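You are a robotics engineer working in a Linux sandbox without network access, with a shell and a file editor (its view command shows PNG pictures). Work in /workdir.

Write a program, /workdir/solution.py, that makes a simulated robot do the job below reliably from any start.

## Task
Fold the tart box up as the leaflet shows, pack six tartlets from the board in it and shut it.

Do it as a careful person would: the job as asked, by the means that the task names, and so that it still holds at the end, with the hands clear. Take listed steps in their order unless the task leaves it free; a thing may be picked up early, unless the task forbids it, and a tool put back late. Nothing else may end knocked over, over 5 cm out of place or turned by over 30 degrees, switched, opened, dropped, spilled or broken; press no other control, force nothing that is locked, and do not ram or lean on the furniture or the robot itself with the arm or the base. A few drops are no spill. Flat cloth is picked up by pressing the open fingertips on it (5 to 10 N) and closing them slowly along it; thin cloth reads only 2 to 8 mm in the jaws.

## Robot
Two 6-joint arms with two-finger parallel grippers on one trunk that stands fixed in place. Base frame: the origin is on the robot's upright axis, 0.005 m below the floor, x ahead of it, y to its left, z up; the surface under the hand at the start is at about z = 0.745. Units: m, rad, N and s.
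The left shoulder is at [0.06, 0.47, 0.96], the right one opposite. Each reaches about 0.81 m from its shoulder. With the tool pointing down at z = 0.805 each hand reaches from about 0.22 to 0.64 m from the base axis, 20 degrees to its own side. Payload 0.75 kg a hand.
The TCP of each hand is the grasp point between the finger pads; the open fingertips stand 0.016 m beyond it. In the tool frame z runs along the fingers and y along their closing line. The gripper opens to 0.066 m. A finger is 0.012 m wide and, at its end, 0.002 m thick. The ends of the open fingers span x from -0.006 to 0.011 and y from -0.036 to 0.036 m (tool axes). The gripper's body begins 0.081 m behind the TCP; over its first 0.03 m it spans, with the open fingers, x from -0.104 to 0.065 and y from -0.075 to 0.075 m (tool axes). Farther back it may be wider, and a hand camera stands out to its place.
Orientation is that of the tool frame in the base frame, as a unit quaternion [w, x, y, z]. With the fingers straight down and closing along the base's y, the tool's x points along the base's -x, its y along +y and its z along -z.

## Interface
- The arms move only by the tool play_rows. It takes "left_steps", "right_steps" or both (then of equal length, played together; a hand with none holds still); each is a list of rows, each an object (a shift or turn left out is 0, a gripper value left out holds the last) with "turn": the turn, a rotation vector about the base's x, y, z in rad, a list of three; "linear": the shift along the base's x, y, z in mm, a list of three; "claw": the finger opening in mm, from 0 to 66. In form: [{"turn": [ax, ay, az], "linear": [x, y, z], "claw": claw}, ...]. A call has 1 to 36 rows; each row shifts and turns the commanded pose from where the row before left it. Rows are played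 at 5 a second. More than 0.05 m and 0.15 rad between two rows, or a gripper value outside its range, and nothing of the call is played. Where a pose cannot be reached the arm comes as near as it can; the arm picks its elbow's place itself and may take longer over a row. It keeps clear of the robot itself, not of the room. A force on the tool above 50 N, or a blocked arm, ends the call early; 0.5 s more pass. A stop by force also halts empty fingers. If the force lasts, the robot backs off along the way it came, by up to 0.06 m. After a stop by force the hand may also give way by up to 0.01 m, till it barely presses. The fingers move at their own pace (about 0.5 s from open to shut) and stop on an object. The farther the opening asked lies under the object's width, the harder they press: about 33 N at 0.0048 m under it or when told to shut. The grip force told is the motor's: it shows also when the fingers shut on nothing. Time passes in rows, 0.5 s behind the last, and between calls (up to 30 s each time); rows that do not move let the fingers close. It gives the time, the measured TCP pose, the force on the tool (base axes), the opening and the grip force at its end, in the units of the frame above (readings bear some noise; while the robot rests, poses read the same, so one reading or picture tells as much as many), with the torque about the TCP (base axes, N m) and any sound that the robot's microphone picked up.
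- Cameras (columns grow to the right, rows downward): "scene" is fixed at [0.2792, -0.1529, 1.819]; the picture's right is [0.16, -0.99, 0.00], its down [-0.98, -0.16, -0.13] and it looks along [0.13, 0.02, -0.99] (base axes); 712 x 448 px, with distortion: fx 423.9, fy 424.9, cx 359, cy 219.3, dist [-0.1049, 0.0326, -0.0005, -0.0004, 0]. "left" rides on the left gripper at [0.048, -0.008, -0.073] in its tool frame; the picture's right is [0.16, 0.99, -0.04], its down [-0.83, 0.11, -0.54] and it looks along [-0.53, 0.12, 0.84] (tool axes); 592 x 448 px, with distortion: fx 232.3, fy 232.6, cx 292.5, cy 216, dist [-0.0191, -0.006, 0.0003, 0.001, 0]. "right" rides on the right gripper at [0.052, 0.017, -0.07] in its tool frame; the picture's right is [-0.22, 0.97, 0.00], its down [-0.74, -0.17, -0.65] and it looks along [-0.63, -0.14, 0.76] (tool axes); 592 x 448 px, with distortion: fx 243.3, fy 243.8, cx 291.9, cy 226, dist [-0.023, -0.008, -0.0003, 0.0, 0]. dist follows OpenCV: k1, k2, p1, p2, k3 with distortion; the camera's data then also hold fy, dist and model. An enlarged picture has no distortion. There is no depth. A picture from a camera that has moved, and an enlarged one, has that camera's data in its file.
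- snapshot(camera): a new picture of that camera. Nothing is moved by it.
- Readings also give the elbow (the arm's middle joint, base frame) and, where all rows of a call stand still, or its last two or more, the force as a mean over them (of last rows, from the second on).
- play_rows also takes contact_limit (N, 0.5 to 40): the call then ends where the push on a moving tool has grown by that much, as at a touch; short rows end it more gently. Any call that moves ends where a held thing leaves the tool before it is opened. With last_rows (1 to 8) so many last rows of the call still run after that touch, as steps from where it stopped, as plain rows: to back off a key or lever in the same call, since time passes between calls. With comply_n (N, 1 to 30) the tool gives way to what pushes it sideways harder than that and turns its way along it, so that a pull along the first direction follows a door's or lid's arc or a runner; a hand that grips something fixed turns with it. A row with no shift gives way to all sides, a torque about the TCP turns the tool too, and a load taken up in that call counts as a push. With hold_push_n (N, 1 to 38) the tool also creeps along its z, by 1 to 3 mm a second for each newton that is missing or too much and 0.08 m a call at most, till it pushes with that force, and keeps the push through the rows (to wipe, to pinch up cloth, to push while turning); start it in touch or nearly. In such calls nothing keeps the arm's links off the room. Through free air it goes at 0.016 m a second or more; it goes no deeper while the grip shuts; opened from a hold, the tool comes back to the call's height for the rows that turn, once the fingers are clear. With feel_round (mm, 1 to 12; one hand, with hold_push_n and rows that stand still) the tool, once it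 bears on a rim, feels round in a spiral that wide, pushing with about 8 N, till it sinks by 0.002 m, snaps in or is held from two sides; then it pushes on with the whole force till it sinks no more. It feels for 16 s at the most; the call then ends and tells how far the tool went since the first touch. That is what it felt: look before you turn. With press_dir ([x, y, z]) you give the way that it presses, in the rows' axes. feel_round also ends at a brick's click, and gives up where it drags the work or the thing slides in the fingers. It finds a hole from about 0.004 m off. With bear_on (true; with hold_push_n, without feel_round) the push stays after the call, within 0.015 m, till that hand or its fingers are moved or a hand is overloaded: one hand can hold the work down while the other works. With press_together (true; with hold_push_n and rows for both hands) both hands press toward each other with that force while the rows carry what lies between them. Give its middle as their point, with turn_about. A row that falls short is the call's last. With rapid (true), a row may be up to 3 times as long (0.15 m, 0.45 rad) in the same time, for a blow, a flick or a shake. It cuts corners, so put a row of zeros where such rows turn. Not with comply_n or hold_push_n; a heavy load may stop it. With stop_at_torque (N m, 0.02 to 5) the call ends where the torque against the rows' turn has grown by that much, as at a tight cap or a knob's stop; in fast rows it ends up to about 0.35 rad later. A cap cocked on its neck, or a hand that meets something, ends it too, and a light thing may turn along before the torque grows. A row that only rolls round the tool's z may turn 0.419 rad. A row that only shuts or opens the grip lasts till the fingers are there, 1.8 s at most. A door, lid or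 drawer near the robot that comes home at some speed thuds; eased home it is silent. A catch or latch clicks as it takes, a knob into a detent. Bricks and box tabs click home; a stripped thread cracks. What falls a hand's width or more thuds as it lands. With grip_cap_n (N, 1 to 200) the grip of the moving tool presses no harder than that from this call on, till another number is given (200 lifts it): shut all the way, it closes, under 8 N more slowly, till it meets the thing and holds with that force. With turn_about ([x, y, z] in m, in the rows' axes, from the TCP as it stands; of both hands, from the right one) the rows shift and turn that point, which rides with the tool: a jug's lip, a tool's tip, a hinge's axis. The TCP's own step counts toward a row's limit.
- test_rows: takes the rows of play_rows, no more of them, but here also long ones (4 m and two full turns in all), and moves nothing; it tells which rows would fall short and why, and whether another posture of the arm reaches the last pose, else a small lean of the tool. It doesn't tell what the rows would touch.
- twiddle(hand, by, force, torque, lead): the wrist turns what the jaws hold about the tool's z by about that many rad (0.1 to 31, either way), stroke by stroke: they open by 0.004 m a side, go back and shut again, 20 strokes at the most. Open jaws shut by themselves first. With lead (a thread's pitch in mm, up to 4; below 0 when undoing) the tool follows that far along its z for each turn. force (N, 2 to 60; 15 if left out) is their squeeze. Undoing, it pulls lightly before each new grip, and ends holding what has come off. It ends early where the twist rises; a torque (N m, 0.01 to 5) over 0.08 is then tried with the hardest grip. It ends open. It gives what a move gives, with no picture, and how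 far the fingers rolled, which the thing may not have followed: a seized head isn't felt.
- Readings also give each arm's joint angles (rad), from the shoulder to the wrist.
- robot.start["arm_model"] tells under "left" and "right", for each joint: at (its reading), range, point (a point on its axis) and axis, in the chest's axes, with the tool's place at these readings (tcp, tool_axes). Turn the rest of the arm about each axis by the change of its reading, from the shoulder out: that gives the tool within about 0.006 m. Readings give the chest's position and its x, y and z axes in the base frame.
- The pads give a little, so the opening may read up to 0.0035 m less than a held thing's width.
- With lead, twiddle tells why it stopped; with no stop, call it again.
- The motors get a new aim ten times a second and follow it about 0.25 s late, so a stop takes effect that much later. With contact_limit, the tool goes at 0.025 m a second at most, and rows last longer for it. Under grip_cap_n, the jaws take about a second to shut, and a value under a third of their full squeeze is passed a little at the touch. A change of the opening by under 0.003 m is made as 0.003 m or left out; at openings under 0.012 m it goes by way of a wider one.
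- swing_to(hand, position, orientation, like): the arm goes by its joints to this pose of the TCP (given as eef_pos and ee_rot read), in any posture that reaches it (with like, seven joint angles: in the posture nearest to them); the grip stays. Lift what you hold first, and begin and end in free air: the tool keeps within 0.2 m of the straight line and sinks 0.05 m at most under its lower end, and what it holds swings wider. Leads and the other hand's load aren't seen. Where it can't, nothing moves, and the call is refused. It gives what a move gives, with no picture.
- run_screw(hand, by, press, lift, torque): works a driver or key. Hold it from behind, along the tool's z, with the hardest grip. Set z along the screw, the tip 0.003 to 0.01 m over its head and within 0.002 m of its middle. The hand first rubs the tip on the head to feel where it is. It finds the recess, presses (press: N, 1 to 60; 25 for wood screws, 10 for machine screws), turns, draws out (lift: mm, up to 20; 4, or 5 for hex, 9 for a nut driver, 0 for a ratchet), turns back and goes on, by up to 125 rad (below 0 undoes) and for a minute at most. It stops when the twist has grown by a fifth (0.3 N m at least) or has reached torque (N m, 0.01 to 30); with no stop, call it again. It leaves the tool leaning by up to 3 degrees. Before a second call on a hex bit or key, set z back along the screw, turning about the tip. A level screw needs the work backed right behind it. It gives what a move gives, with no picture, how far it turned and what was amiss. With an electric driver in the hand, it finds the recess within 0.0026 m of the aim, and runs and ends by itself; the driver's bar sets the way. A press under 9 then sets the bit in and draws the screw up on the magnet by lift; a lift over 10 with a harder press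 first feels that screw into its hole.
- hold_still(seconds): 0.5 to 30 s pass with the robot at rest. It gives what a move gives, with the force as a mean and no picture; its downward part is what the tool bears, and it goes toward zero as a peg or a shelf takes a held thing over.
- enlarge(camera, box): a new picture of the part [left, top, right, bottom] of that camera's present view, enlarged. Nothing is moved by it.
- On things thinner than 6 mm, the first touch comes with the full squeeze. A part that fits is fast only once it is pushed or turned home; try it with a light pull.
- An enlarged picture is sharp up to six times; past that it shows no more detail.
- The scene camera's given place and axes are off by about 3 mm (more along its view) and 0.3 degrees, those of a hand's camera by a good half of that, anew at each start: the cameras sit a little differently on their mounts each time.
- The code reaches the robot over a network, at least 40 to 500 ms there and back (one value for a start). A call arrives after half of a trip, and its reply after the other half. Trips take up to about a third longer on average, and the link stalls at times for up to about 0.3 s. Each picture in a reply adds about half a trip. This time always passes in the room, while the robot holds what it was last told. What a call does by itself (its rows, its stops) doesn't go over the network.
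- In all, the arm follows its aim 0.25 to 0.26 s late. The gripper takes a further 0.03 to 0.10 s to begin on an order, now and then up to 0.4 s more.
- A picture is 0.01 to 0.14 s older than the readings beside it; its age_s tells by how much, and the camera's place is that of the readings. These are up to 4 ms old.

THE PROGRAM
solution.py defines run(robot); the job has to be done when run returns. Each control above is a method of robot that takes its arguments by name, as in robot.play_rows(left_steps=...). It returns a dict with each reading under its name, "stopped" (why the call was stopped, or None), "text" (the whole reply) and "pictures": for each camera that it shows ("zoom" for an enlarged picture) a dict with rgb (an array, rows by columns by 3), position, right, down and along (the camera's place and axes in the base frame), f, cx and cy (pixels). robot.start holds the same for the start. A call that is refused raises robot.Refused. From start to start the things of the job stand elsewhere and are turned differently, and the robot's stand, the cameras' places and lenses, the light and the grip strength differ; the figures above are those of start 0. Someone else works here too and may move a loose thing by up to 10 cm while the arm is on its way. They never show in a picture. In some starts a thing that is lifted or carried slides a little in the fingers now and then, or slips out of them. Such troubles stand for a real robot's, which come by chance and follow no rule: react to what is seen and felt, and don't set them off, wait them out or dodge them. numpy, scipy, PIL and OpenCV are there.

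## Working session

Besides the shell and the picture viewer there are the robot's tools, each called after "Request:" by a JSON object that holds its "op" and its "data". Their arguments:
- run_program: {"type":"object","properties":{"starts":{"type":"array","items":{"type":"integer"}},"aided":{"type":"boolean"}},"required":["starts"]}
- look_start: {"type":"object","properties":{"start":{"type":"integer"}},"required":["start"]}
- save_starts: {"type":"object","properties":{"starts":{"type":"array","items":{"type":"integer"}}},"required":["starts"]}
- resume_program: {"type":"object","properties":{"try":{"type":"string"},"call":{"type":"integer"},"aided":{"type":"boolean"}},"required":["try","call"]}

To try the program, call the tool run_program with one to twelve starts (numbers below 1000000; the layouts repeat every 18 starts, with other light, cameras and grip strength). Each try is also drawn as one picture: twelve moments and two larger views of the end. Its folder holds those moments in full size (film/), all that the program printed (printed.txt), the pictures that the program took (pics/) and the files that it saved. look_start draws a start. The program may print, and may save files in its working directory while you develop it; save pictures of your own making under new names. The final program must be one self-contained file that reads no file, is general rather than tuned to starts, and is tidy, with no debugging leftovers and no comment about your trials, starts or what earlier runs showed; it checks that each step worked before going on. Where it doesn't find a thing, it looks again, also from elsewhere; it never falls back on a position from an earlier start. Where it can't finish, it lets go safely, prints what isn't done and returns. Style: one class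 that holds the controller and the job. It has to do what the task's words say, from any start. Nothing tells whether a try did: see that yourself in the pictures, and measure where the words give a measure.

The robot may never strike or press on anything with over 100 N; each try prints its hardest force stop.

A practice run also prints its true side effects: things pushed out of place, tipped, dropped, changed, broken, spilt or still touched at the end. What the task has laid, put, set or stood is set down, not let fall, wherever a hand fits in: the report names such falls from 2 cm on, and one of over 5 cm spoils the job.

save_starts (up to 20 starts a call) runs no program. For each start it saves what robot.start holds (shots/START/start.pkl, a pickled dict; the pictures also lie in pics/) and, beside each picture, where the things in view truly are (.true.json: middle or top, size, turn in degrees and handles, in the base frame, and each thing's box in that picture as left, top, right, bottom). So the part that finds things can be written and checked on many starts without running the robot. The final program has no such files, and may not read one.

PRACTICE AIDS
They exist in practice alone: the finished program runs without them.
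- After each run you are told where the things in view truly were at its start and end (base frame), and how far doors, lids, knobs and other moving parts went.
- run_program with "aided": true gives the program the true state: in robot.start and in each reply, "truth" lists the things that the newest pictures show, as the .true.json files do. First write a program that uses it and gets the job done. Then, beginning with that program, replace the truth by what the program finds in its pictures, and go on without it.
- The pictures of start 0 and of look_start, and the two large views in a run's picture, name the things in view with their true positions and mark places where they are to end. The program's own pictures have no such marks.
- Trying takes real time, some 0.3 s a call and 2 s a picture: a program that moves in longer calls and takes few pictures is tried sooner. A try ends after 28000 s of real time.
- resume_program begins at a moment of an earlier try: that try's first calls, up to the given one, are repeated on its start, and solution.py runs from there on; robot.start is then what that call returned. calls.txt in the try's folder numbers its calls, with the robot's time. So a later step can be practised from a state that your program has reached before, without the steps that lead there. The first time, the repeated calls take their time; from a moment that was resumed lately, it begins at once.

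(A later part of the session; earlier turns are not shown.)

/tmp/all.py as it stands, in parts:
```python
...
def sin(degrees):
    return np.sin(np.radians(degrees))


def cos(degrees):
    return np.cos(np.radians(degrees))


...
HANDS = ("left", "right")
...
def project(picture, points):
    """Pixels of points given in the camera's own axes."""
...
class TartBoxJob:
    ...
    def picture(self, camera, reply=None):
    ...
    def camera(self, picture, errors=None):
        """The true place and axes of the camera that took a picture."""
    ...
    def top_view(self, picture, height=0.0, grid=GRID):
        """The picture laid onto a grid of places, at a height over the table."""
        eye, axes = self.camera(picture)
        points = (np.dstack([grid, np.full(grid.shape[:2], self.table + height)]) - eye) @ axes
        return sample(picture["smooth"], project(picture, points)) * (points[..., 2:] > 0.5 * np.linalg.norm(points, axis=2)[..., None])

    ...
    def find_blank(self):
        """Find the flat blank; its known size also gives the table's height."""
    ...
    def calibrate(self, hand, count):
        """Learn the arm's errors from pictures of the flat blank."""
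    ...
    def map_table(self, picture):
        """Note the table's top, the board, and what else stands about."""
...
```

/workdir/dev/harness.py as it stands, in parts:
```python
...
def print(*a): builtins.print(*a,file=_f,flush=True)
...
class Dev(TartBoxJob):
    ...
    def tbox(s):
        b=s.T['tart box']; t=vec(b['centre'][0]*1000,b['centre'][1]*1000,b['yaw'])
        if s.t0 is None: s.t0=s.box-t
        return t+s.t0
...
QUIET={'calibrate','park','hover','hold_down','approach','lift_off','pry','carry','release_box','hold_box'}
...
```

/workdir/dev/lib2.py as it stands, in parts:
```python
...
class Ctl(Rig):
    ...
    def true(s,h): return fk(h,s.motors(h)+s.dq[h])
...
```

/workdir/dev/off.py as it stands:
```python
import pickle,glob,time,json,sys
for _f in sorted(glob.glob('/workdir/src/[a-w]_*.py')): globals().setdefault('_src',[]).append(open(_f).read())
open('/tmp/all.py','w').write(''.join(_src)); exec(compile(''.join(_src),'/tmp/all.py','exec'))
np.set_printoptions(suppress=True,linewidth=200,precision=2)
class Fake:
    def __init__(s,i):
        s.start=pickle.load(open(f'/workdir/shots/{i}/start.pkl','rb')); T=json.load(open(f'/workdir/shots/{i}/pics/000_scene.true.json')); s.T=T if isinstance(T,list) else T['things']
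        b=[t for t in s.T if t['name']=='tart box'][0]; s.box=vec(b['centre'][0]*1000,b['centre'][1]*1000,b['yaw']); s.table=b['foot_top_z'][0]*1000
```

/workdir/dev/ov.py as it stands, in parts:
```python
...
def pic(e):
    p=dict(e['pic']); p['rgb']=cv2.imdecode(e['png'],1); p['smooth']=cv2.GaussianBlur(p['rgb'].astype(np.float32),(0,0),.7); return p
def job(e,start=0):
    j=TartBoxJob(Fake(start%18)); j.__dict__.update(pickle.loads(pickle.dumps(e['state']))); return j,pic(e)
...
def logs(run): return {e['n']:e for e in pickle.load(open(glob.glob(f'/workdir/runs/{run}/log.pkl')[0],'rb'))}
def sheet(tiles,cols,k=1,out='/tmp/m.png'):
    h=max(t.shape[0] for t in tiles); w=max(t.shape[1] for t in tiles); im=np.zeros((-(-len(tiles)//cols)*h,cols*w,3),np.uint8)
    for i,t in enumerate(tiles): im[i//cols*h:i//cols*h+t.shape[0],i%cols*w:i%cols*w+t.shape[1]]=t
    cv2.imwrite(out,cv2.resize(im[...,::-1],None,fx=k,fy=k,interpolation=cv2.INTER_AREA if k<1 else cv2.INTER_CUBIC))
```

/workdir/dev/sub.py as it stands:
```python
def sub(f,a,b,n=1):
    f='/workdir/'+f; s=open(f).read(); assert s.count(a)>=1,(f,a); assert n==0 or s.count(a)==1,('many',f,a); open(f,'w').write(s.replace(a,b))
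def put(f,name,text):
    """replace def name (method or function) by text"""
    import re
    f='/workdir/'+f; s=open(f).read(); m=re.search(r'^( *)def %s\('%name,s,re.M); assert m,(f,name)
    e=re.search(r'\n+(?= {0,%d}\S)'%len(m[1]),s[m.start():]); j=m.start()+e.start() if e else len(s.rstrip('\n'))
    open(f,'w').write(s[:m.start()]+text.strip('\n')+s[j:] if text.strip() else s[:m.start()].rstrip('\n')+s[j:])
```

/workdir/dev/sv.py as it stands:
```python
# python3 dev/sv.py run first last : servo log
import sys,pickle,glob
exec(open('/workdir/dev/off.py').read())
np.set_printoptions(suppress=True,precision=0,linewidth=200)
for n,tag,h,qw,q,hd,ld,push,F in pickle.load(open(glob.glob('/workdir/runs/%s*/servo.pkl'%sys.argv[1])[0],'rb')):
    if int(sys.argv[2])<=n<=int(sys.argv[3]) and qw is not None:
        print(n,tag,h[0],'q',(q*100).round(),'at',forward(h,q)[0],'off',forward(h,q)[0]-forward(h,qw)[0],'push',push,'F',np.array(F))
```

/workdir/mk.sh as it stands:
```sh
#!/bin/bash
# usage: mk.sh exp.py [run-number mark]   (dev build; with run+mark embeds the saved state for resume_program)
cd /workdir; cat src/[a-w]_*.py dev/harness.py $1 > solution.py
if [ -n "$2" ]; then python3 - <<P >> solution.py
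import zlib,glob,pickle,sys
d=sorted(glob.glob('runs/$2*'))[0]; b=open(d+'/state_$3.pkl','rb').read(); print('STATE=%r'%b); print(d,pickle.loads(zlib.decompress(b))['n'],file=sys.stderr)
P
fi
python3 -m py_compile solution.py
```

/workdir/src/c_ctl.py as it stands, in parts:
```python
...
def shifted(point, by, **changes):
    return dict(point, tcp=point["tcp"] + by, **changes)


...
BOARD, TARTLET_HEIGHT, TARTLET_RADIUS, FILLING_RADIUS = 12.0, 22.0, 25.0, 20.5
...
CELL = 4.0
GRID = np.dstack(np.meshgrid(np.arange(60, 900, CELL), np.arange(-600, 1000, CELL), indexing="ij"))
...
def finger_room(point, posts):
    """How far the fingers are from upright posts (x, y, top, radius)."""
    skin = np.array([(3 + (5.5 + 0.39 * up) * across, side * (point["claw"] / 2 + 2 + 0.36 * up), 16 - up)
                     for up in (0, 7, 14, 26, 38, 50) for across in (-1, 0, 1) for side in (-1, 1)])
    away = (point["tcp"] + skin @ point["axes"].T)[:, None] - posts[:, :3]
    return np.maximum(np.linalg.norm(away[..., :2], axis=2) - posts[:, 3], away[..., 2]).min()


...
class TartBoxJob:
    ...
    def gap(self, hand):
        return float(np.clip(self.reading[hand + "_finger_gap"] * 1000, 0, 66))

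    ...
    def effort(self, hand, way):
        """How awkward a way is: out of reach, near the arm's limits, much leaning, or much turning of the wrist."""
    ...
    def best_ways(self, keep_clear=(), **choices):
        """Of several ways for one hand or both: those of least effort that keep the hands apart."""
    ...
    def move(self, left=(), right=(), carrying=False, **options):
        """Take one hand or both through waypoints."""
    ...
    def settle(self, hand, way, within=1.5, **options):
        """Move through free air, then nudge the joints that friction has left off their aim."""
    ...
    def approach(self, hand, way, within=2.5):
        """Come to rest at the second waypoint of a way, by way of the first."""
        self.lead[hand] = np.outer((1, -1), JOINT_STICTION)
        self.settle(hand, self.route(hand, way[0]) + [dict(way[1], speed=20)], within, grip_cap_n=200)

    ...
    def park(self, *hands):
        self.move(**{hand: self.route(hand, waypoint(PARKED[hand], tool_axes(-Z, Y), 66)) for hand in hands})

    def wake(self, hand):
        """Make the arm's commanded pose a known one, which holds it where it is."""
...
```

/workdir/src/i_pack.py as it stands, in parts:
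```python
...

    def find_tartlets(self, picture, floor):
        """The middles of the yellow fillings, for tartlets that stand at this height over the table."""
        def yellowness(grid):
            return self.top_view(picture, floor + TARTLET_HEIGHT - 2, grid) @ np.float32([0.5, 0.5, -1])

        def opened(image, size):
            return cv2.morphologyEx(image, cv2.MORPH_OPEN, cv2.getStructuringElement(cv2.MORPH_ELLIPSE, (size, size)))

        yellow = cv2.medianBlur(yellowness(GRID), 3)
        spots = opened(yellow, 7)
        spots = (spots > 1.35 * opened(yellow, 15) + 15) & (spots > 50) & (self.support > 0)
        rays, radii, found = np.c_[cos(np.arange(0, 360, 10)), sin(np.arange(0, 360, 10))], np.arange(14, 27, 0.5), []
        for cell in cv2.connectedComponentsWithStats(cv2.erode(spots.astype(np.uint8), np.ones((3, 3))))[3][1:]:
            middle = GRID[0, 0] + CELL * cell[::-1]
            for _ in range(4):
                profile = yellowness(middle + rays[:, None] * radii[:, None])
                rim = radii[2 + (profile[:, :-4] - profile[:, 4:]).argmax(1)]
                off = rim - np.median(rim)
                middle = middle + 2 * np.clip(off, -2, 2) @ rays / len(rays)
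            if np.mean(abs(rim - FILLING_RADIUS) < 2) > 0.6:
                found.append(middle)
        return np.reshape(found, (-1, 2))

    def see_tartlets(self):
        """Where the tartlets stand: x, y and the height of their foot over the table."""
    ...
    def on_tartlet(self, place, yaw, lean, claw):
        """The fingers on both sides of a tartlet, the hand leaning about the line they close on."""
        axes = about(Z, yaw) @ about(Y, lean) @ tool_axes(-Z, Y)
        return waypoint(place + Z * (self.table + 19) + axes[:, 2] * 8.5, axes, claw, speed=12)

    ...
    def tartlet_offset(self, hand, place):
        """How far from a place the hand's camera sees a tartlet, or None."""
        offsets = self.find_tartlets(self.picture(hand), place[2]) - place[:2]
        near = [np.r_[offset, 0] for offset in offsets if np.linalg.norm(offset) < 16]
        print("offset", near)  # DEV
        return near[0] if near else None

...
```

```bash
cd /workdir && cat > /tmp/a.py <<'E'
exec(open('dev/ov.py').read())
L=logs('090*')
for n,e in list(L.items())[4:14]:
    s=e['state']; print(n,e['pic']['camera'],round(e['gaps']['right'],1),[(t['centre'],t['tilt']) for t in s['tarts'] if t['centre'][0]>.48])
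ns=[n for n,e in L.items() if e['pic']['camera']=='right']
sheet([pic(L[n])['rgb'] for n in (ns[1],ns[2],339)],3,.7)
E
python3 /tmp/a.py; sed -n 322,338p runs/090_start1/calls.txt | cut -c1-150
```

```text
306 right 65.9 [([0.488, -0.198, 0.763], 0)]
319 scene 65.9 [([0.488, -0.198, 0.763], 0)]
320 scene 65.9 [([0.488, -0.198, 0.763], 0)]
321 scene 65.9 [([0.488, -0.198, 0.763], 0)]
324 right 65.9 [([0.488, -0.198, 0.763], 0)]
337 scene 65.9 [([0.489, -0.196, 0.763], 0)]
338 scene 65.9 [([0.489, -0.196, 0.763], 0)]
339 scene 65.9 [([0.489, -0.196, 0.763], 0)]
343 right 65.9 [([0.489, -0.196, 0.763], 0)]
345 scene 65.9 [([0.489, -0.196, 0.763], 0)]
322 793.7 s play_rows
323 794.5 s play_rows
324 794.5 s snapshot
325 796.2 s play_rows
326 796.9 s play_rows
327 797.7 s play_rows
328 798.5 s play_rows
329 799.9 s play_rows
330 800.6 s play_rows
331 801.4 s play_rows
332 802.2 s play_rows
333 805.6 s play_rows
334 807.0 s play_rows
335 807.8 s swing_to
336 811.6 s play_rows
337 811.7 s snapshot
338 811.8 s enlarge
```

View /tmp/m.png

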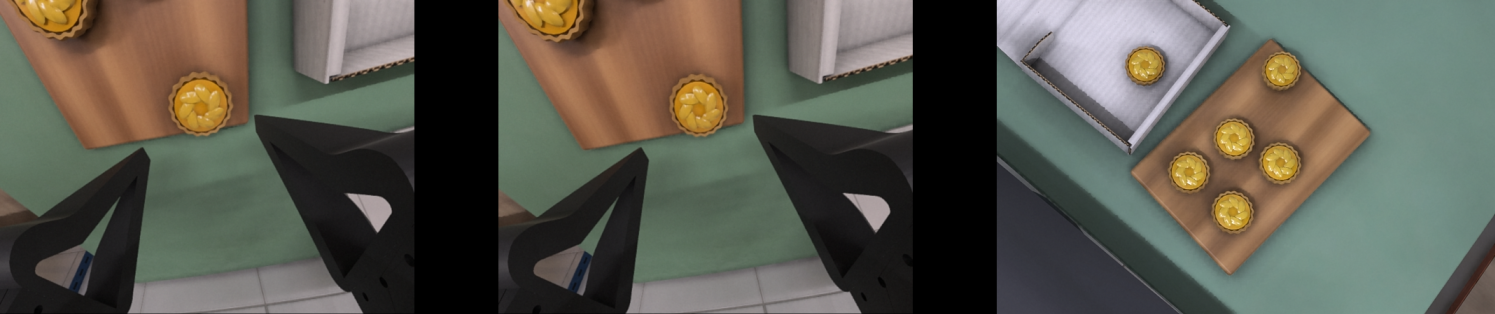

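```bash
cd /workdir && cat > /tmp/a.py <<'E'
exec(open('dev/ov.py').read())
L=logs('090*'); print(L[339]['state']['tarts'][:3])
E
python3 /tmp/a.py; python3 dev/sv.py 090 305 335 | cut -c1-220
```

```text
[{'name': 'tartlet', 'centre': [0.39, -0.061, 0.754], 'size': [0.05, 0.05, 0.022], 'yaw': -55.0, 'tilt': 0, 'foot_top_z': [0.743, 0.765]}, {'name': 'tartlet', 'centre': [0.394, -0.262, 0.763], 'size': [0.05, 0.05, 0.022], 'yaw': 91.0, 'tilt': 0, 'foot_top_z': [0.752, 0.774]}, {'name': 'tartlet', 'centre': [0.489, -0.196, 0.763], 'size': [0.05, 0.05, 0.022], 'yaw': -55.0, 'tilt': 0, 'foot_top_z': [0.752, 0.774]}]
305 approach r q [ 41.  47. 169.   1.  96.  38.] at [ 466. -293.  833.] off [2. 1. 1.] push [0. 0. 0.] F [1. 0. 2.]
307 transfer r q [ 41.  54. 171.   1.  88.  38.] at [ 466. -291.  801.] off [2. 0. 1.] push [0. 0. 0.] F [ 1. -0.  3.]
308 transfer r q [ 41.  54. 171.   2.  88.  39.] at [ 464. -292.  799.] off [-0. -0. -1.] push [0. 0. 0.] F [-5. -2.  2.]
309 transfer r q [ 41.  58. 171.   2.  83.  39.] at [ 465. -291.  779.] off [ 0.  0. -1.] push [0. 0. 0.] F [-1.  0.  2.]
310 transfer r q [ 41.  58. 172.   1.  83.  40.] at [ 463. -293.  778.] off [-2. -1. -2.] push [0. 0. 0.] F [-1. -2.  2.]
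311 transfer r q [ 89.  74. 119.   1. 118.  88.] at [392. -56. 834.] off [2. 1. 2.] push [0. 0. 0.] F [-5. -7.  0.]
312 transfer r q [ 89.  74. 120.   2. 118.  87.] at [390. -57. 832.] off [ 0. -1. -0.] push [0. 0. 0.] F [ 4.  4. -0.]
313 transfer r q [ 89.  79. 122.   1. 111.  87.] at [391. -56. 800.] off [1. 1. 1.] push [0. 0. 0.] F [1. 1. 2.]
314 transfer r q [ 89.  79. 122.   1. 111.  87.] at [390. -56. 799.] off [ 0.  0. -0.] push [0. 0. 0.] F [ 6.  6. -2.]
315 transfer r q [ 89.  84. 122.   2. 107.  88.] at [391. -56. 774.] off [ 0.  0. -1.] push [0. 0. 0.] F [-0.  2.  1.]
316 transfer r q [ 89.  84. 124.   1. 105.  88.] at [390. -57. 770.] off [-0. -0. -2.] push [0. 0. 0.] F [2. 3. 2.]
317 transfer r q [ 89.  75. 118.   1. 119.  88.] at [393. -54. 831.] off [ 3.  2. -0.] push [0. 0. 0.] F [ 0.  1. -4.]
318 park r q [-24. -51. 223.   2. 140. -26.] at [ 261. -515. 1008.] off [0. 2. 2.] push [0. 0. 0.] F [5. 0. 1.]
322 approach r q [ 56.  68. 132.   2. 112.  54.] at [ 493. -196.  832.] off [3. 3. 0.] push [0. 0. 0.] F [2. 1. 2.]
323 approach r q [ 55.  68. 132.   1. 113.  54.] at [ 492. -200.  831.] off [ 2. -1. -1.] push [0. 0. 0.] F [ 6.  4. -2.]
325 transfer r q [ 55.  72. 135.   1. 105.  54.] at [ 492. -200.  800.] off [ 1. -3. -0.] push [0. 0. 0.] F [1. 0. 2.]
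326 transfer r q [ 56.  73. 133.   1. 105.  56.] at [ 495. -196.  802.] off [4. 1. 2.] push [0. 0. 0.] F [-7. -5.  1.]
327 transfer r q [ 56.  73. 134.   1. 106.  54.] at [ 492. -197.  801.] off [2. 0. 1.] push [0. 0. 0.] F [4. 2. 0.]
328 transfer r q [ 56.  73. 134.   2. 106.  55.] at [ 491. -197.  800.] off [-0.  0. -0.] push [0. 0. 0.] F [ 7.  3. -3.]
329 transfer r q [ 56.  77. 136.   2. 100.  55.] at [ 490. -198.  778.] off [-1. -1. -2.] push [0. 0. 0.] F [0. 0. 3.]
330 transfer r q [ 56.  76. 134.   2. 101.  54.] at [ 494. -195.  782.] off [3. 2. 2.] push [0. 0. 0.] F [-1. -0. -4.]
331 transfer r q [ 56.  76. 135.   1. 101.  55.] at [ 492. -197.  780.] off [ 2. -0.  0.] push [0. 0. 0.] F [3. 2. 0.]
332 transfer r q [ 56.  76. 135.   1. 101.  55.] at [ 491. -198.  780.] off [ 0. -1. -0.] push [0. 0. 0.] F [ 1.  0. -0.]
333 transfer r q [ 56.  76. 135.   2. 101.  54.] at [ 490. -197.  779.] off [-1.  1. -1.] push [0. 0. 0.] F [1. 1. 0.]
335 transfer r q [ 56.  73. 134.   2. 105.  55.] at [ 492. -194.  799.] off [0. 0. 0.] push [0. 0. 0.] F [ 4.  2. -0.]
```

```bash
cd /workdir && python3 - <<'E'
import json
for i in range(18):
    t=json.load(open(f'shots/{i}/pics/000_scene.true.json')); t=t if isinstance(t,list) else t['things']
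    b=[x for x in t if x['name']=='tart box'][0]; d=[x for x in t if x['name']=='board']
    print(i,b['centre'][:2],b['yaw'],d and (d[0]['centre'][:2],d[0]['yaw']))
E
cat > dev/x3.py <<'E'
def exp(g):
    QUIET.update({'transfer','exp','approach'})
    def tt(p):
        g.picture('right')
        t=min(g.tarts,key=lambda t:np.hypot(t['centre'][0]*1000-p[0],t['centre'][1]*1000-p[1])) if g.tarts else None
        return t and (t['tilt'],t['foot_top_z'][0])
    G=lambda:'g%.1f/%.1f'%(g.gap('right'),g.reading['right_grip_force'])
    for h in HANDS: g.wake(h)
    g.park(*HANDS); g.map_table(g.find_blank()); g.tbox(); g.calibrate('right',6); g.park('right')
    cap=(2,3)[int(g.T['tart box']['yaw'])%2]
    T=g.see_tartlets(); print('cap',cap,len(T))
    for p in list(T)*2:
        w=g.best_ways(right=[[shifted(g.on_tartlet(p,y,l,66),Z*52),g.on_tartlet(p,y,l,66)] for y in (0,30,60) for l in(0,-15,15)])[1]; up=shifted(w,Z*52)
        if g.effort('right',[up,w])>100: continue
        P=np.c_[T+Z*(g.table+22),np.full(len(T),25)]
        if finger_room(w,P[np.linalg.norm(T-p,axis=1)>1])<4: continue
        g.approach('right',[up]*2); off=g.tartlet_offset('right',p)
        if off is None: continue
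        w=shifted(w,off); o=[]
        g.settle('right',[shifted(w,Z*20)],2.5); g.settle('right',[w],2.5)
        g.move(right=[dict(w,claw=0)]*8,grip_cap_n=cap); o+=[G()]
        g.move(right=[shifted(w,Z*20,claw=0,speed=8),shifted(w,Z*50,claw=0),shifted(w,Z*50-X*60,claw=0),shifted(w,Z*50,claw=0)]); o+=[G(),tt(p)]
        g.move(right=[shifted(w,Z*6,claw=0),shifted(w,Z,claw=0,speed=2)]); o+=[G()]
        g.move(right=[w]*4+[up]); print(*o)
E
./mk.sh dev/x3.py
```

```text
0 [0.489, 0.026] 1.0 ([0.438, -0.294], 87.0)
1 [0.391, 0.235] 10.0 ([0.388, -0.228], 83.0)
2 [0.428, 0.078] -5.0 ([0.453, -0.285], -111.0)
3 [0.477, 0.078] -29.0 ([0.411, -0.25], 87.0)
4 [0.302, 0.248] 10.0 ([0.384, -0.094], -12.0)
5 [0.286, 0.109] -36.0 ([0.358, -0.232], -8.0)
6 [0.462, 0.301] -6.0 ([0.396, -0.104], 142.0)
7 [0.356, 0.135] 5.0 ([0.457, -0.204], -71.0)
8 [0.432, 0.131] -31.0 ([0.354, -0.221], -161.0)
9 [0.326, 0.29] 47.0 ([0.42, -0.068], -177.0)
10 [0.417, 0.221] 24.0 ([0.409, -0.19], -155.0)
11 [0.281, 0.369] 6.0 ([0.432, 0.008], -88.0)
12 [0.401, 0.203] 17.0 ([0.479, -0.18], -45.0)
13 [0.41, 0.185] 2.0 []
14 [0.361, 0.138] -7.0 ([0.323, -0.219], 170.0)
15 [0.407, 0.137] -8.0 []
16 [0.372, 0.431] -5.0 ([0.41, -0.069], -65.0)
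17 [0.432, 0.257] 14.0 ([0.474, -0.059], -71.0)
```

```bash
cd /workdir && python3 - <<'E'
exec(open('dev/sub.py').read())
put('src/i_pack.py','find_tartlets','''
    def find_tartlets(self, picture, floor):
        """The middles of the yellow fillings, for tartlets that stand at this height over the table."""
        def yellowness(grid):
            view = self.top_view(picture, floor + TARTLET_HEIGHT - 2, grid)
            return (view[..., :2].min(-1) - view[..., 2]) / (view[..., :2].max(-1) + 20)

        rays, radii, found = np.c_[cos(np.arange(0, 360, 10)), sin(np.arange(0, 360, 10))], np.arange(8, 30, 0.5), []
        away = np.hypot(*np.mgrid[-8:9, -8:9]) * CELL
        disc, ring = away < FILLING_RADIUS - 1, abs(away - 28) < 4
        fit = cv2.filter2D(np.maximum(yellowness(GRID), 0.15), -1, disc / disc.sum() - ring / ring.sum()) * self.support
        for middle in GRID[(fit > 0.12) & (fit == cv2.dilate(fit, np.ones((11, 11))))]:
            for _ in range(4):
                profile = yellowness(middle + rays[:, None] * radii[:, None])
                filling, crust = (np.median(profile[:, abs(radii - radius) < width]) for radius, width in ((14, 4), (23.5, 1)))
                rim = radii[np.cumsum(profile - (filling + crust) / 2, 1).argmax(1)]
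                middle = middle + 2 * np.clip(rim - np.median(rim), -2, 2) @ rays / len(rays)
            if filling > crust + 0.08 and np.mean(abs(rim - FILLING_RADIUS) < 2.5) > 0.6:
                found.append(middle)
        return np.reshape(found, (-1, 2))
''')
E
cat dev/off.py; cat > dev/t_tart.py <<'E'
exec(open('dev/ov.py').read())
import sys
for run in sys.argv[1:]:
  for d in sorted(glob.glob('runs/'+run+'*')):
    L=logs(d[5:]); o=[]
    for n,e in L.items():
        s=e['state']
        if not s.get('tarts') or s['t0'] is None: continue
        j,p=job(e); j.support=np.ones(GRID.shape[:2]); 
        if p['camera']!='scene' and not s['errors'][p['camera']].any(): continue
        T=np.array([t['centre'] for t in s['tarts'] if t['tilt']<5]).reshape(-1,3)*1000+np.r_[s['t0'][:2],0]
        eye,ax=j.camera(p); P=project(p,(T-eye)@ax); r=25*p['f']/np.linalg.norm(T-eye,axis=1)[:,None]; T=T[((P>r)&(P<np.array(p['rgb'].shape[1::-1])-r)).all(1)]
        F=j.find_tartlets(p,BOARD)
        if len(T) or len(F):
            D=np.linalg.norm(T[:,None,:2]-F,axis=2); o.append('%s%d:%d/%d%s'%(p['camera'][0],n,(D<8).any(1).sum(),len(T),'+%d'%(D>8).all(0).sum() if (D>8).all(0).any() else ''))
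    bad=[x for x in o if '+' in x or len(set(x.split(':')[1].split('/')))>1]
    print(d,len(o),bad)
E
python3 dev/t_tart.py 067 068 089 090
```

```text
import pickle,glob,time,json,sys
for _f in sorted(glob.glob('/workdir/src/[a-w]_*.py')): globals().setdefault('_src',[]).append(open(_f).read())
open('/tmp/all.py','w').write(''.join(_src)); exec(compile(''.join(_src),'/tmp/all.py','exec'))
np.set_printoptions(suppress=True,linewidth=200,precision=2)
class Fake:
    def __init__(s,i):
        s.start=pickle.load(open(f'/workdir/shots/{i}/start.pkl','rb')); T=json.load(open(f'/workdir/shots/{i}/pics/000_scene.true.json')); s.T=T if isinstance(T,list) else T['things']
        b=[t for t in s.T if t['name']=='tart box'][0]; s.box=vec(b['centre'][0]*1000,b['centre'][1]*1000,b['yaw']); s.table=b['foot_top_z'][0]*1000
runs/067_start11 2 ['l25:0/6+1', 'l41:0/6+1']
runs/067_start17 3 []
runs/067_start3 0 []
runs/067_start5 5 ['l25:3/6', 'l40:3/6']
runs/067_start8 5 ['l25:1/6+3', 's39:0/0+1', 'l40:1/6+2']
runs/067_start9 5 ['s22:3/3+1', 's24:3/3+1', 'l25:0/4', 's39:3/3+1', 'l40:0/6']
runs/068_start0 6 ['l77:3/6', 'l92:4/6']
runs/068_start1 7 ['l40:0/6+3', 'l49:3/6+2', 'l61:5/6', 'l69:0/6+2', 'l78:0/6+1', 'l90:0/6+2']
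runs/068_start12 6 ['l41:1/6', 'l50:1/6', 'l64:1/6', 'l76:0/6', 'l91:0/6']
runs/068_start13 16 ['l41:1/6', 'l56:1/6+1', 's65:0/0+2', 's67:0/0+1', 'l68:4/6', 's82:0/0+2', 'l83:2/6+2', 's88:0/0+1', 's109:1/1+1']
runs/068_start16 13 ['l42:1/6+1', 'l58:2/6', 'l72:3/6', 'l88:3/6', 's105:2/2+1']
runs/068_start4 5 ['l40:2/6+1', 'l56:2/6', 'l75:3/6', 'l92:5/6']
runs/089_start1 46 ['s303:4/4+1', 'r306:5/6', 'r311:2/6+2', 'r313:1/6+1', 'r316:3/6+1', 'r318:3/6', 'r320:1/6+1', 'r322:5/6', 'r325:5/6', 'r330:1/6+1', 'r332:1/6+1', 'r335:3/6+1', 'r338:1/6+1', 'r343:2/6+1', 'r345:5/6', 'r348:3/5', 'r351:2/4', 'r353:1/4', 'r356:2/5', 'r358:2/5', 'r362:1/4', 'r364:3/4', 'r367:3/4', 'r375:2/4', 'r377:2/4', 'r380:3/4', 'r384:2/4', 'r386:2/4', 'r388:3/4', 'r391:1/2', 'r399:1/2', 'r401:0/2', 'r404:1/2', 'r408:1/2', 'r410:0/2', 'r422:0/1', 'r424:0/1', 'r431:1/2', 'r434:0/1']
runs/090_start1 97 ['s303:4/4+1', 'r306:1/2', 's320:4/4+1', 's338:4/4+1', 's346:4/4+1', 's353:4/4+1', 's360:4/4+1', 's367:4/4+1', 's373:4/4+1', 's379:4/4+1', 's386:4/4+1', 's395:4/4+1', 's402:4/4+1', 's409:4/4+1', 's417:4/4+1', 's426:4/4+1', 's432:4/4+1', 's441:4/4+1', 's450:4/4+1', 's458:4/4+1', 's464:4/4+1', 's472:4/4+1', 's481:4/4+1', 's487:4/4+1', 's493:4/4+1']
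```

```bash
cd /workdir && ./mk.sh dev/x3.py
```

```text
(no output)
```

Request:
{"op": "run_program", "data": {"starts": [0,2,3,1,5,10], "aided": true}}

```text
start 0: the program ran to its end; ended at 262 s after 119 calls; force stops 0; side effects: none; picture: runs/091_start0/film.png
truly, at the start (base frame, m): tart box middle [0.489, 0.026, 0.746], turned 1.0 degrees; tartlet middle [0.425, -0.313, 0.768], turned 105.0 degrees; tart box inside top [0.489, 0.028, 0.748], turned 1.0 degrees; tartlet middle [0.349, -0.245, 0.768], turned 62.0 degrees; tartlet middle [0.51, -0.229, 0.768], turned 155.0 degrees; tartlet middle [0.356, -0.321, 0.768], turned 125.0 degrees; tartlet middle [0.518, -0.314, 0.768], turned 135.0 degrees; tartlet middle [0.426, -0.248, 0.768], turned 60.0 degrees; tart box left side middle [0.369, 0.024, 0.746], turned to 0.0 degrees (shut 90.0, open 0.0); tart box left front ear middle [0.372, -0.089, 0.746], turned to -0.0 degrees (shut 90.0, open 0.0); board middle [0.438, -0.294, 0.751], turned 87.0 degrees; tart box left back ear middle [0.366, 0.133, 0.746], turned to 0.0 degrees (shut 90.0, open 0.0); tart box front wall middle [0.491, -0.084, 0.746], turned to -0.0 degrees (shut 90.0, open 0.0); tart box wall top middle [0.492, -0.111, 0.746], turned to -0.0 degrees (shut 90.0, open 0.0); tart box back wall middle [0.486, 0.137, 0.746], turned to -0.0 degrees (shut 90.0, open 0.0); tart box inner wall middle [0.493, -0.137, 0.746], turned to 0.0 degrees (shut 90.0, open 0.0)
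truly, at the end (base frame, m): tart box middle [0.489, 0.026, 0.746], turned 1.0 degrees; tartlet middle [0.351, -0.243, 0.768], turned 63.0 degrees; tart box inside top [0.489, 0.028, 0.748], turned 1.0 degrees; tartlet middle [0.359, -0.319, 0.768], turned 125.0 degrees; tartlet middle [0.513, -0.228, 0.768], turned 155.0 degrees; tartlet middle [0.521, -0.313, 0.768], turned 135.0 degrees; tartlet middle [0.426, -0.314, 0.768], turned 105.0 degrees; tartlet middle [0.426, -0.248, 0.768], turned 61.0 degrees; board middle [0.438, -0.294, 0.751], turned 87.0 degrees; tart box inner wall middle [0.493, -0.137, 0.746], turned to 0.0 degrees (shut 90.0, open 0.0); tart box wall top middle [0.492, -0.111, 0.746], turned to -0.0 degrees (shut 90.0, open 0.0); tart box front wall middle [0.491, -0.084, 0.746], turned to -0.0 degrees (shut 90.0, open 0.0); tart box right front ear middle [0.612, -0.083, 0.746], turned to -0.0 degrees (shut 90.0, open 0.0); tart box left front ear middle [0.372, -0.089, 0.746], turned to -0.0 degrees (shut 90.0, open 0.0); tart box right side middle [0.609, 0.029, 0.746], turned to 0.0 degrees (shut 90.0, open 0.0); tart box left side middle [0.369, 0.024, 0.746], turned to 0.0 degrees (shut 90.0, open 0.0)
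truly, parts that move: tart box left side turns from 90 (shut) to 0 (open) degrees: 0 at the start, 0 to 0 on the way, 0 at the end; tart box left front ear turns from 90 (shut) to 0 (open) degrees: -0 at the start, -0 to -0 on the way, -0 at the end; tart box left back ear turns from 90 (shut) to 0 (open) degrees: 0 at the start, 0 to 0 on the way, 0 at the end; tart box front wall turns from 90 (shut) to 0 (open) degrees: -0 at the start, -0 to -0 on the way, -0 at the end; tart box wall top turns from 90 (shut) to 0 (open) degrees: -0 at the start, -0 to -0 on the way, -0 at the end; tart box back wall turns from 90 (shut) to 0 (open) degrees: -0 at the start, -0 to -0 on the way, -0 at the end; tart box inner wall turns from 90 (shut) to 0 (open) degrees: 0 at the start, 0 to 0 on the way, 0 at the end; tart box right front ear turns from 90 (shut) to 0 (open) degrees: -0 at the start, -0 to -0 on the way, -0 at the end

start 2: the program ran to its end; ended at 241 s after 120 calls; force stops 0; side effects: none; picture: runs/091_start2/film.png
truly, at the start (base frame, m): tart box middle [0.428, 0.078, 0.745], turned -5.0 degrees; tartlet middle [0.35, -0.295, 0.766], turned 111.0 degrees; tart box inside top [0.428, 0.08, 0.747], turned -5.0 degrees; tartlet middle [0.441, -0.308, 0.766], turned 89.0 degrees; tartlet middle [0.535, -0.261, 0.766], turned 9.0 degrees; tartlet middle [0.457, -0.24, 0.766], turned 149.0 degrees; tartlet middle [0.39, -0.235, 0.766], turned -42.0 degrees; tartlet middle [0.519, -0.362, 0.766], turned 107.0 degrees; tart box left front ear middle [0.298, -0.022, 0.745], turned to -0.0 degrees (shut 90.0, open 0.0); tart box left side middle [0.308, 0.089, 0.745], turned to 0.0 degrees (shut 90.0, open 0.0); tart box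 front wall middle [0.417, -0.032, 0.745], turned to -0.0 degrees (shut 90.0, open 0.0); tart box wall top middle [0.415, -0.058, 0.745], turned to -0.0 degrees (shut 90.0, open 0.0); tart box inner wall middle [0.412, -0.085, 0.745], turned to 0.0 degrees (shut 90.0, open 0.0); tart box left back ear middle [0.318, 0.199, 0.745], turned to 0.0 degrees (shut 90.0, open 0.0); board middle [0.453, -0.285, 0.75], turned -111.0 degrees; tart box right front ear middle [0.537, -0.045, 0.745], turned to -0.0 degrees (shut 90.0, open 0.0)
truly, at the end (base frame, m): tart box middle [0.428, 0.078, 0.745], turned -5.0 degrees; tartlet middle [0.351, -0.294, 0.766], turned 111.0 degrees; tart box inside top [0.428, 0.08, 0.747], turned -5.0 degrees; tartlet middle [0.391, -0.235, 0.766], turned -41.0 degrees; tartlet middle [0.519, -0.364, 0.766], turned 103.0 degrees; tartlet middle [0.502, -0.28, 0.766], turned 9.0 degrees; tartlet middle [0.444, -0.307, 0.766], turned 89.0 degrees; tartlet middle [0.459, -0.238, 0.766], turned 151.0 degrees; board middle [0.453, -0.285, 0.75], turned -111.0 degrees; tart box inner wall middle [0.412, -0.085, 0.745], turned to 0.0 degrees (shut 90.0, open 0.0); tart box right front ear middle [0.537, -0.045, 0.745], turned to -0.0 degrees (shut 90.0, open 0.0); tart box wall top middle [0.415, -0.058, 0.745], turned to -0.0 degrees (shut 90.0, open 0.0); tart box front wall middle [0.417, -0.032, 0.745], turned to -0.0 degrees (shut 90.0, open 0.0); tart box right side middle [0.547, 0.067, 0.745], turned to 0.0 degrees (shut 90.0, open 0.0); tart box left front ear middle [0.298, -0.022, 0.745], turned to -0.0 degrees (shut 90.0, open 0.0); box leaflet middle [0.797, -0.002, 0.876], turned -92.0 degrees
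truly, parts that move: tart box left front ear turns from 90 (shut) to 0 (open) degrees: -0 at the start, -0 to -0 on the way, -0 at the end; tart box left side turns from 90 (shut) to 0 (open) degrees: 0 at the start, 0 to 0 on the way, 0 at the end; tart box front wall turns from 90 (shut) to 0 (open) degrees: -0 at the start, -0 to -0 on the way, -0 at the end; tart box wall top turns from 90 (shut) to 0 (open) degrees: -0 at the start, -0 to -0 on the way, -0 at the end; tart box inner wall turns from 90 (shut) to 0 (open) degrees: 0 at the start, 0 to 0 on the way, 0 at the end; tart box left back ear turns from 90 (shut) to 0 (open) degrees: 0 at the start, 0 to 0 on the way, 0 at the end; tart box right front ear turns from 90 (shut) to 0 (open) degrees: -0 at the start, -0 to -0 on the way, -0 at the end; tart box lid flap turns from 90 (shut) to 0 (open) degrees: 0 at the start, 0 to 0 on the way, 0 at the end

start 3: the program ran to its end; ended at 233 s after 124 calls; force stops 0; side effects: tartlet broken; tartlet broken; picture: runs/091_start3/film.png
truly, at the start (base frame, m): tart box middle [0.477, 0.078, 0.749], turned -29.0 degrees; tartlet middle [0.32, -0.295, 0.77], turned -119.0 degrees; tart box inside top [0.477, 0.08, 0.751], turned -29.0 degrees; tartlet middle [0.516, -0.2, 0.77], turned 80.0 degrees; tartlet middle [0.324, -0.182, 0.77], turned -155.0 degrees; tartlet middle [0.397, -0.282, 0.77], turned 29.0 degrees; tartlet middle [0.413, -0.222, 0.77], turned -170.0 degrees; tartlet middle [0.501, -0.28, 0.77], turned 15.0 degrees; tart box left front ear middle [0.317, 0.04, 0.749], turned to -0.0 degrees (shut 90.0, open 0.0); tart box wall top middle [0.409, -0.041, 0.749], turned to -0.0 degrees (shut 90.0, open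 0.0); tart box front wall middle [0.422, -0.018, 0.749], turned to -0.0 degrees (shut 90.0, open 0.0); tart box inner wall middle [0.396, -0.064, 0.749], turned to 0.0 degrees (shut 90.0, open 0.0); tart box left side middle [0.372, 0.138, 0.749], turned to 0.0 degrees (shut 90.0, open 0.0); board middle [0.411, -0.25, 0.754], turned 87.0 degrees; tart box right front ear middle [0.526, -0.078, 0.749], turned to -0.0 degrees (shut 90.0, open 0.0); tart box right side middle [0.581, 0.019, 0.749], turned to 0.0 degrees (shut 90.0, open 0.0)
truly, at the end (base frame, m): tart box middle [0.477, 0.078, 0.749], turned -29.0 degrees; tartlet middle [0.322, -0.297, 0.77], turned -118.0 degrees; tart box inside top [0.477, 0.08, 0.751], turned -29.0 degrees; tartlet middle [0.327, -0.186, 0.77], turned -155.0 degrees; tartlet middle [0.505, -0.278, 0.77], turned 16.0 degrees; tartlet middle [0.514, -0.202, 0.77], turned 79.0 degrees; tartlet middle [0.396, -0.282, 0.77], turned 29.0 degrees; tartlet middle [0.415, -0.223, 0.77], turned -170.0 degrees; board middle [0.411, -0.25, 0.754], turned 87.0 degrees; tart box right front ear middle [0.526, -0.078, 0.749], turned to -0.0 degrees (shut 90.0, open 0.0); tart box inner wall middle [0.396, -0.064, 0.749], turned to 0.0 degrees (shut 90.0, open 0.0); tart box wall top middle [0.409, -0.041, 0.749], turned to -0.0 degrees (shut 90.0, open 0.0); tart box front wall middle [0.422, -0.018, 0.749], turned to -0.0 degrees (shut 90.0, open 0.0); tart box right side middle [0.581, 0.019, 0.749], turned to 0.0 degrees (shut 90.0, open 0.0); box leaflet middle [0.804, -0.058, 0.88], turned -99.0 degrees; tart box left front ear middle [0.317, 0.04, 0.749], turned to -0.0 degrees (shut 90.0, open 0.0)
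truly, parts that move: tart box left front ear turns from 90 (shut) to 0 (open) degrees: -0 at the start, -0 to -0 on the way, -0 at the end; tart box wall top turns from 90 (shut) to 0 (open) degrees: -0 at the start, -0 to -0 on the way, -0 at the end; tart box front wall turns from 90 (shut) to 0 (open) degrees: -0 at the start, -0 to -0 on the way, -0 at the end; tart box inner wall turns from 90 (shut) to 0 (open) degrees: 0 at the start, 0 to 0 on the way, 0 at the end; tart box left side turns from 90 (shut) to 0 (open) degrees: 0 at the start, 0 to 0 on the way, 0 at the end; tart box right front ear turns from 90 (shut) to 0 (open) degrees: -0 at the start, -0 to -0 on the way, -0 at the end; tart box right side turns from 90 (shut) to 0 (open) degrees: 0 at the start, 0 to 0 on the way, 0 at the end; tart box left back ear turns from 90 (shut) to 0 (open) degrees: 0 at the start, 0 to 0 on the way, 0 at the end

start 1: the program ran to its end; ended at 124 s after 68 calls; force stops 0; side effects: none; picture: runs/091_start1/film.png
truly, at the start (base frame, m): tart box middle [0.391, 0.235, 0.742], turned 10.0 degrees; tartlet middle [0.488, -0.198, 0.763], turned -54.0 degrees; tart box inside top [0.391, 0.237, 0.743], turned 10.0 degrees; tartlet middle [0.394, -0.262, 0.763], turned 91.0 degrees; tartlet middle [0.463, -0.292, 0.763], turned -55.0 degrees; tartlet middle [0.383, -0.202, 0.763], turned 24.0 degrees; tartlet middle [0.312, -0.253, 0.763], turned -78.0 degrees; tartlet middle [0.317, -0.185, 0.763], turned 72.0 degrees; tart box inner wall middle [0.419, 0.074, 0.742], turned to 0.0 degrees (shut 90.0, open 0.0); tart box wall top middle [0.415, 0.1, 0.742], turned to -0.0 degrees (shut 90.0, open 0.0); tart box left front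 ear middle [0.292, 0.104, 0.742], turned to -0.0 degrees (shut 90.0, open 0.0); tart box front wall middle [0.41, 0.126, 0.742], turned to -0.0 degrees (shut 90.0, open 0.0); tart box left side middle [0.273, 0.215, 0.742], turned to 0.0 degrees (shut 90.0, open 0.0); tart box right front ear middle [0.529, 0.145, 0.742], turned to -0.0 degrees (shut 90.0, open 0.0); board middle [0.388, -0.228, 0.746], turned 83.0 degrees; tart box right side middle [0.51, 0.256, 0.742], turned to 0.0 degrees (shut 90.0, open 0.0)
truly, at the end (base frame, m): tart box middle [0.391, 0.235, 0.742], turned 10.0 degrees; tartlet middle [0.462, -0.288, 0.763], turned -53.0 degrees; tart box inside top [0.391, 0.237, 0.743], turned 10.0 degrees; tartlet middle [0.312, -0.252, 0.763], turned -78.0 degrees; tartlet middle [0.317, -0.184, 0.763], turned 72.0 degrees; tartlet middle [0.383, -0.202, 0.763], turned 24.0 degrees; tartlet middle [0.444, -0.219, 0.763], turned -55.0 degrees; tartlet middle [0.394, -0.262, 0.763], turned 91.0 degrees; board middle [0.388, -0.228, 0.746], turned 83.0 degrees; tart box inner wall middle [0.419, 0.074, 0.742], turned to 0.0 degrees (shut 90.0, open 0.0); tart box lid flap middle [0.337, 0.546, 0.742], turned to 0.0 degrees (shut 90.0, open 0.0); tart box wall top middle [0.415, 0.1, 0.742], turned to -0.0 degrees (shut 90.0, open 0.0); tart box left lid wing middle [0.245, 0.432, 0.742], turned to 0.0 degrees (shut 90.0, open 0.0); tart box front wall middle [0.41, 0.126, 0.742], turned to -0.0 degrees (shut 90.0, open 0.0); tart box lid middle [0.355, 0.447, 0.742], turned to 0.0 degrees (shut 90.0, open 0.0); tart box right front ear middle [0.529, 0.145, 0.742], turned to -0.0 degrees (shut 90.0, open 0.0)
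truly, parts that move: tart box inner wall turns from 90 (shut) to 0 (open) degrees: 0 at the start, 0 to 0 on the way, 0 at the end; tart box wall top turns from 90 (shut) to 0 (open) degrees: -0 at the start, -0 to -0 on the way, -0 at the end; tart box left front ear turns from 90 (shut) to 0 (open) degrees: -0 at the start, -0 to -0 on the way, -0 at the end; tart box front wall turns from 90 (shut) to 0 (open) degrees: -0 at the start, -0 to -0 on the way, -0 at the end; tart box left side turns from 90 (shut) to 0 (open) degrees: 0 at the start, 0 to 0 on the way, 0 at the end; tart box right front ear turns from 90 (shut) to 0 (open) degrees: -0 at the start, -0 to -0 on the way, -0 at the end; tart box right side turns from 90 (shut) to 0 (open) degrees: 0 at the start, 0 to 0 on the way, 0 at the end; tart box lid flap turns from 90 (shut) to 0 (open) degrees: 0 at the start, 0 to 0 on the way, 0 at the end

start 5: the program ran to its end; ended at 249 s after 105 calls; force stops 0; side effects: none; picture: runs/091_start5/film.png
truly, at the start (base frame, m): tart box middle [0.286, 0.109, 0.734], turned -36.0 degrees; tartlet middle [0.385, -0.242, 0.755], turned 152.0 degrees; tart box inside top [0.287, 0.111, 0.736], turned -36.0 degrees; tartlet middle [0.428, -0.147, 0.755], turned -44.0 degrees; tartlet middle [0.32, -0.139, 0.755], turned -173.0 degrees; tartlet middle [0.399, -0.319, 0.755], turned 9.0 degrees; tartlet middle [0.307, -0.242, 0.755], turned 176.0 degrees; tartlet middle [0.319, -0.306, 0.755], turned 71.0 degrees; tart box right side middle [0.383, 0.039, 0.734], turned to 0.0 degrees (shut 90.0, open 0.0); tart box right front ear middle [0.316, -0.052, 0.734], turned to -0.0 degrees (shut 90.0, open 0.0); tart box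 front wall middle [0.221, 0.02, 0.734], turned to -0.0 degrees (shut 90.0, open 0.0); tart box right back ear middle [0.447, 0.127, 0.734], turned to 0.0 degrees (shut 90.0, open 0.0); tart box wall top middle [0.205, -0.001, 0.734], turned to -0.0 degrees (shut 90.0, open 0.0); tart box inner wall middle [0.189, -0.023, 0.734], turned to 0.0 degrees (shut 90.0, open 0.0); tart box back wall middle [0.351, 0.198, 0.734], turned to -0.0 degrees (shut 90.0, open 0.0); board middle [0.358, -0.232, 0.739], turned -8.0 degrees
truly, at the end (base frame, m): tart box middle [0.286, 0.109, 0.734], turned -36.0 degrees; tartlet middle [0.32, -0.138, 0.755], turned -172.0 degrees; tart box inside top [0.287, 0.111, 0.736], turned -36.0 degrees; tartlet middle [0.383, -0.241, 0.755], turned 153.0 degrees; tartlet middle [0.4, -0.319, 0.755], turned 10.0 degrees; tartlet middle [0.43, -0.148, 0.755], turned -43.0 degrees; tartlet middle [0.307, -0.242, 0.755], turned 176.0 degrees; tartlet middle [0.319, -0.306, 0.755], turned 71.0 degrees; board middle [0.358, -0.232, 0.739], turned -8.0 degrees; tart box right front ear middle [0.316, -0.052, 0.734], turned to -0.0 degrees (shut 90.0, open 0.0); tart box right side middle [0.383, 0.039, 0.734], turned to 0.0 degrees (shut 90.0, open 0.0); box leaflet middle [0.616, -0.035, 0.865], turned -93.0 degrees; tart box front wall middle [0.221, 0.02, 0.734], turned to -0.0 degrees (shut 90.0, open 0.0); tart box wall top middle [0.205, -0.001, 0.734], turned to -0.0 degrees (shut 90.0, open 0.0); tart box inner wall middle [0.189, -0.023, 0.734], turned to 0.0 degrees (shut 90.0, open 0.0); tart box right back ear middle [0.447, 0.127, 0.734], turned to 0.0 degrees (shut 90.0, open 0.0)
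truly, parts that move: tart box right side turns from 90 (shut) to 0 (open) degrees: 0 at the start, 0 to 0 on the way, 0 at the end; tart box right front ear turns from 90 (shut) to 0 (open) degrees: -0 at the start, -0 to -0 on the way, -0 at the end; tart box front wall turns from 90 (shut) to 0 (open) degrees: -0 at the start, -0 to -0 on the way, -0 at the end; tart box right back ear turns from 90 (shut) to 0 (open) degrees: 0 at the start, 0 to 0 on the way, 0 at the end; tart box wall top turns from 90 (shut) to 0 (open) degrees: -0 at the start, -0 to -0 on the way, -0 at the end; tart box inner wall turns from 90 (shut) to 0 (open) degrees: 0 at the start, 0 to 0 on the way, 0 at the end; tart box back wall turns from 90 (shut) to 0 (open) degrees: -0 at the start, -0 to -0 on the way, -0 at the end; tart box left lid wing turns from 90 (shut) to 0 (open) degrees: 0 at the start, 0 to 0 on the way, 0 at the end

start 10: the program ran to its end; ended at 299 s after 139 calls; force stops 0; side effects: none; picture: runs/091_start10/film.png
truly, at the start (base frame, m): tart box middle [0.417, 0.221, 0.74], turned 24.0 degrees; tartlet middle [0.42, -0.108, 0.761], turned -101.0 degrees; tart box inside top [0.416, 0.222, 0.741], turned 24.0 degrees; tartlet middle [0.366, -0.199, 0.761], turned 80.0 degrees; tartlet middle [0.468, -0.272, 0.761], turned 156.0 degrees; tartlet middle [0.458, -0.169, 0.761], turned -38.0 degrees; tartlet middle [0.405, -0.282, 0.761], turned 84.0 degrees; tartlet middle [0.331, -0.119, 0.761], turned 34.0 degrees; board middle [0.409, -0.19, 0.744], turned -155.0 degrees; tart box left front ear middle [0.353, 0.069, 0.74], turned to -0.0 degrees (shut 90.0, open 0.0); tart box left side middle [0.307, 0.172, 0.74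], turned to 0.0 degrees (shut 90.0, open 0.0); tart box front wall middle [0.462, 0.12, 0.74], turned to -0.0 degrees (shut 90.0, open 0.0); tart box wall top middle [0.473, 0.095, 0.74], turned to -0.0 degrees (shut 90.0, open 0.0); tart box inner wall middle [0.483, 0.071, 0.74], turned to 0.0 degrees (shut 90.0, open 0.0); tart box left back ear middle [0.263, 0.273, 0.74], turned to 0.0 degrees (shut 90.0, open 0.0); tart box back wall middle [0.372, 0.322, 0.74], turned to -0.0 degrees (shut 90.0, open 0.0)
truly, at the end (base frame, m): tart box middle [0.417, 0.221, 0.74], turned 24.0 degrees; tartlet middle [0.33, -0.12, 0.761], turned 35.0 degrees; tart box inside top [0.416, 0.222, 0.741], turned 24.0 degrees; tartlet middle [0.37, -0.197, 0.761], turned 80.0 degrees; tartlet middle [0.404, -0.249, 0.761], turned 85.0 degrees; tartlet middle [0.422, -0.106, 0.761], turned -101.0 degrees; tartlet middle [0.454, -0.164, 0.761], turned -38.0 degrees; tartlet middle [0.465, -0.268, 0.761], turned 157.0 degrees; board middle [0.409, -0.19, 0.744], turned -155.0 degrees; tart box lid flap middle [0.289, 0.51, 0.74], turned to 0.0 degrees (shut 90.0, open 0.0); tart box inner wall middle [0.483, 0.071, 0.74], turned to 0.0 degrees (shut 90.0, open 0.0); tart box lid middle [0.33, 0.418, 0.74], turned to 0.0 degrees (shut 90.0, open 0.0); tart box left front ear middle [0.353, 0.069, 0.74], turned to -0.0 degrees (shut 90.0, open 0.0); tart box right lid wing middle [0.429, 0.465, 0.74], turned to 0.0 degrees (shut 90.0, open 0.0); tart box wall top middle [0.473, 0.095, 0.74], turned to -0.0 degrees (shut 90.0, open 0.0); tart box left lid wing middle [0.228, 0.376, 0.74], turned to 0.0 degrees (shut 90.0, open 0.0)
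truly, parts that move: tart box left front ear turns from 90 (shut) to 0 (open) degrees: -0 at the start, -0 to -0 on the way, -0 at the end; tart box left side turns from 90 (shut) to 0 (open) degrees: 0 at the start, 0 to 0 on the way, 0 at the end; tart box front wall turns from 90 (shut) to 0 (open) degrees: -0 at the start, -0 to -0 on the way, -0 at the end; tart box wall top turns from 90 (shut) to 0 (open) degrees: -0 at the start, -0 to -0 on the way, -0 at the end; tart box inner wall turns from 90 (shut) to 0 (open) degrees: 0 at the start, 0 to 0 on the way, 0 at the end; tart box left back ear turns from 90 (shut) to 0 (open) degrees: 0 at the start, 0 to 0 on the way, 0 at the end; tart box back wall turns from 90 (shut) to 0 (open) degrees: -0 at the start, -0 to -0 on the way, -0 at the end; tart box lid flap turns from 90 (shut) to 0 (open) degrees: 0 at the start, 0 to 0 on the way, 0 at the end
```

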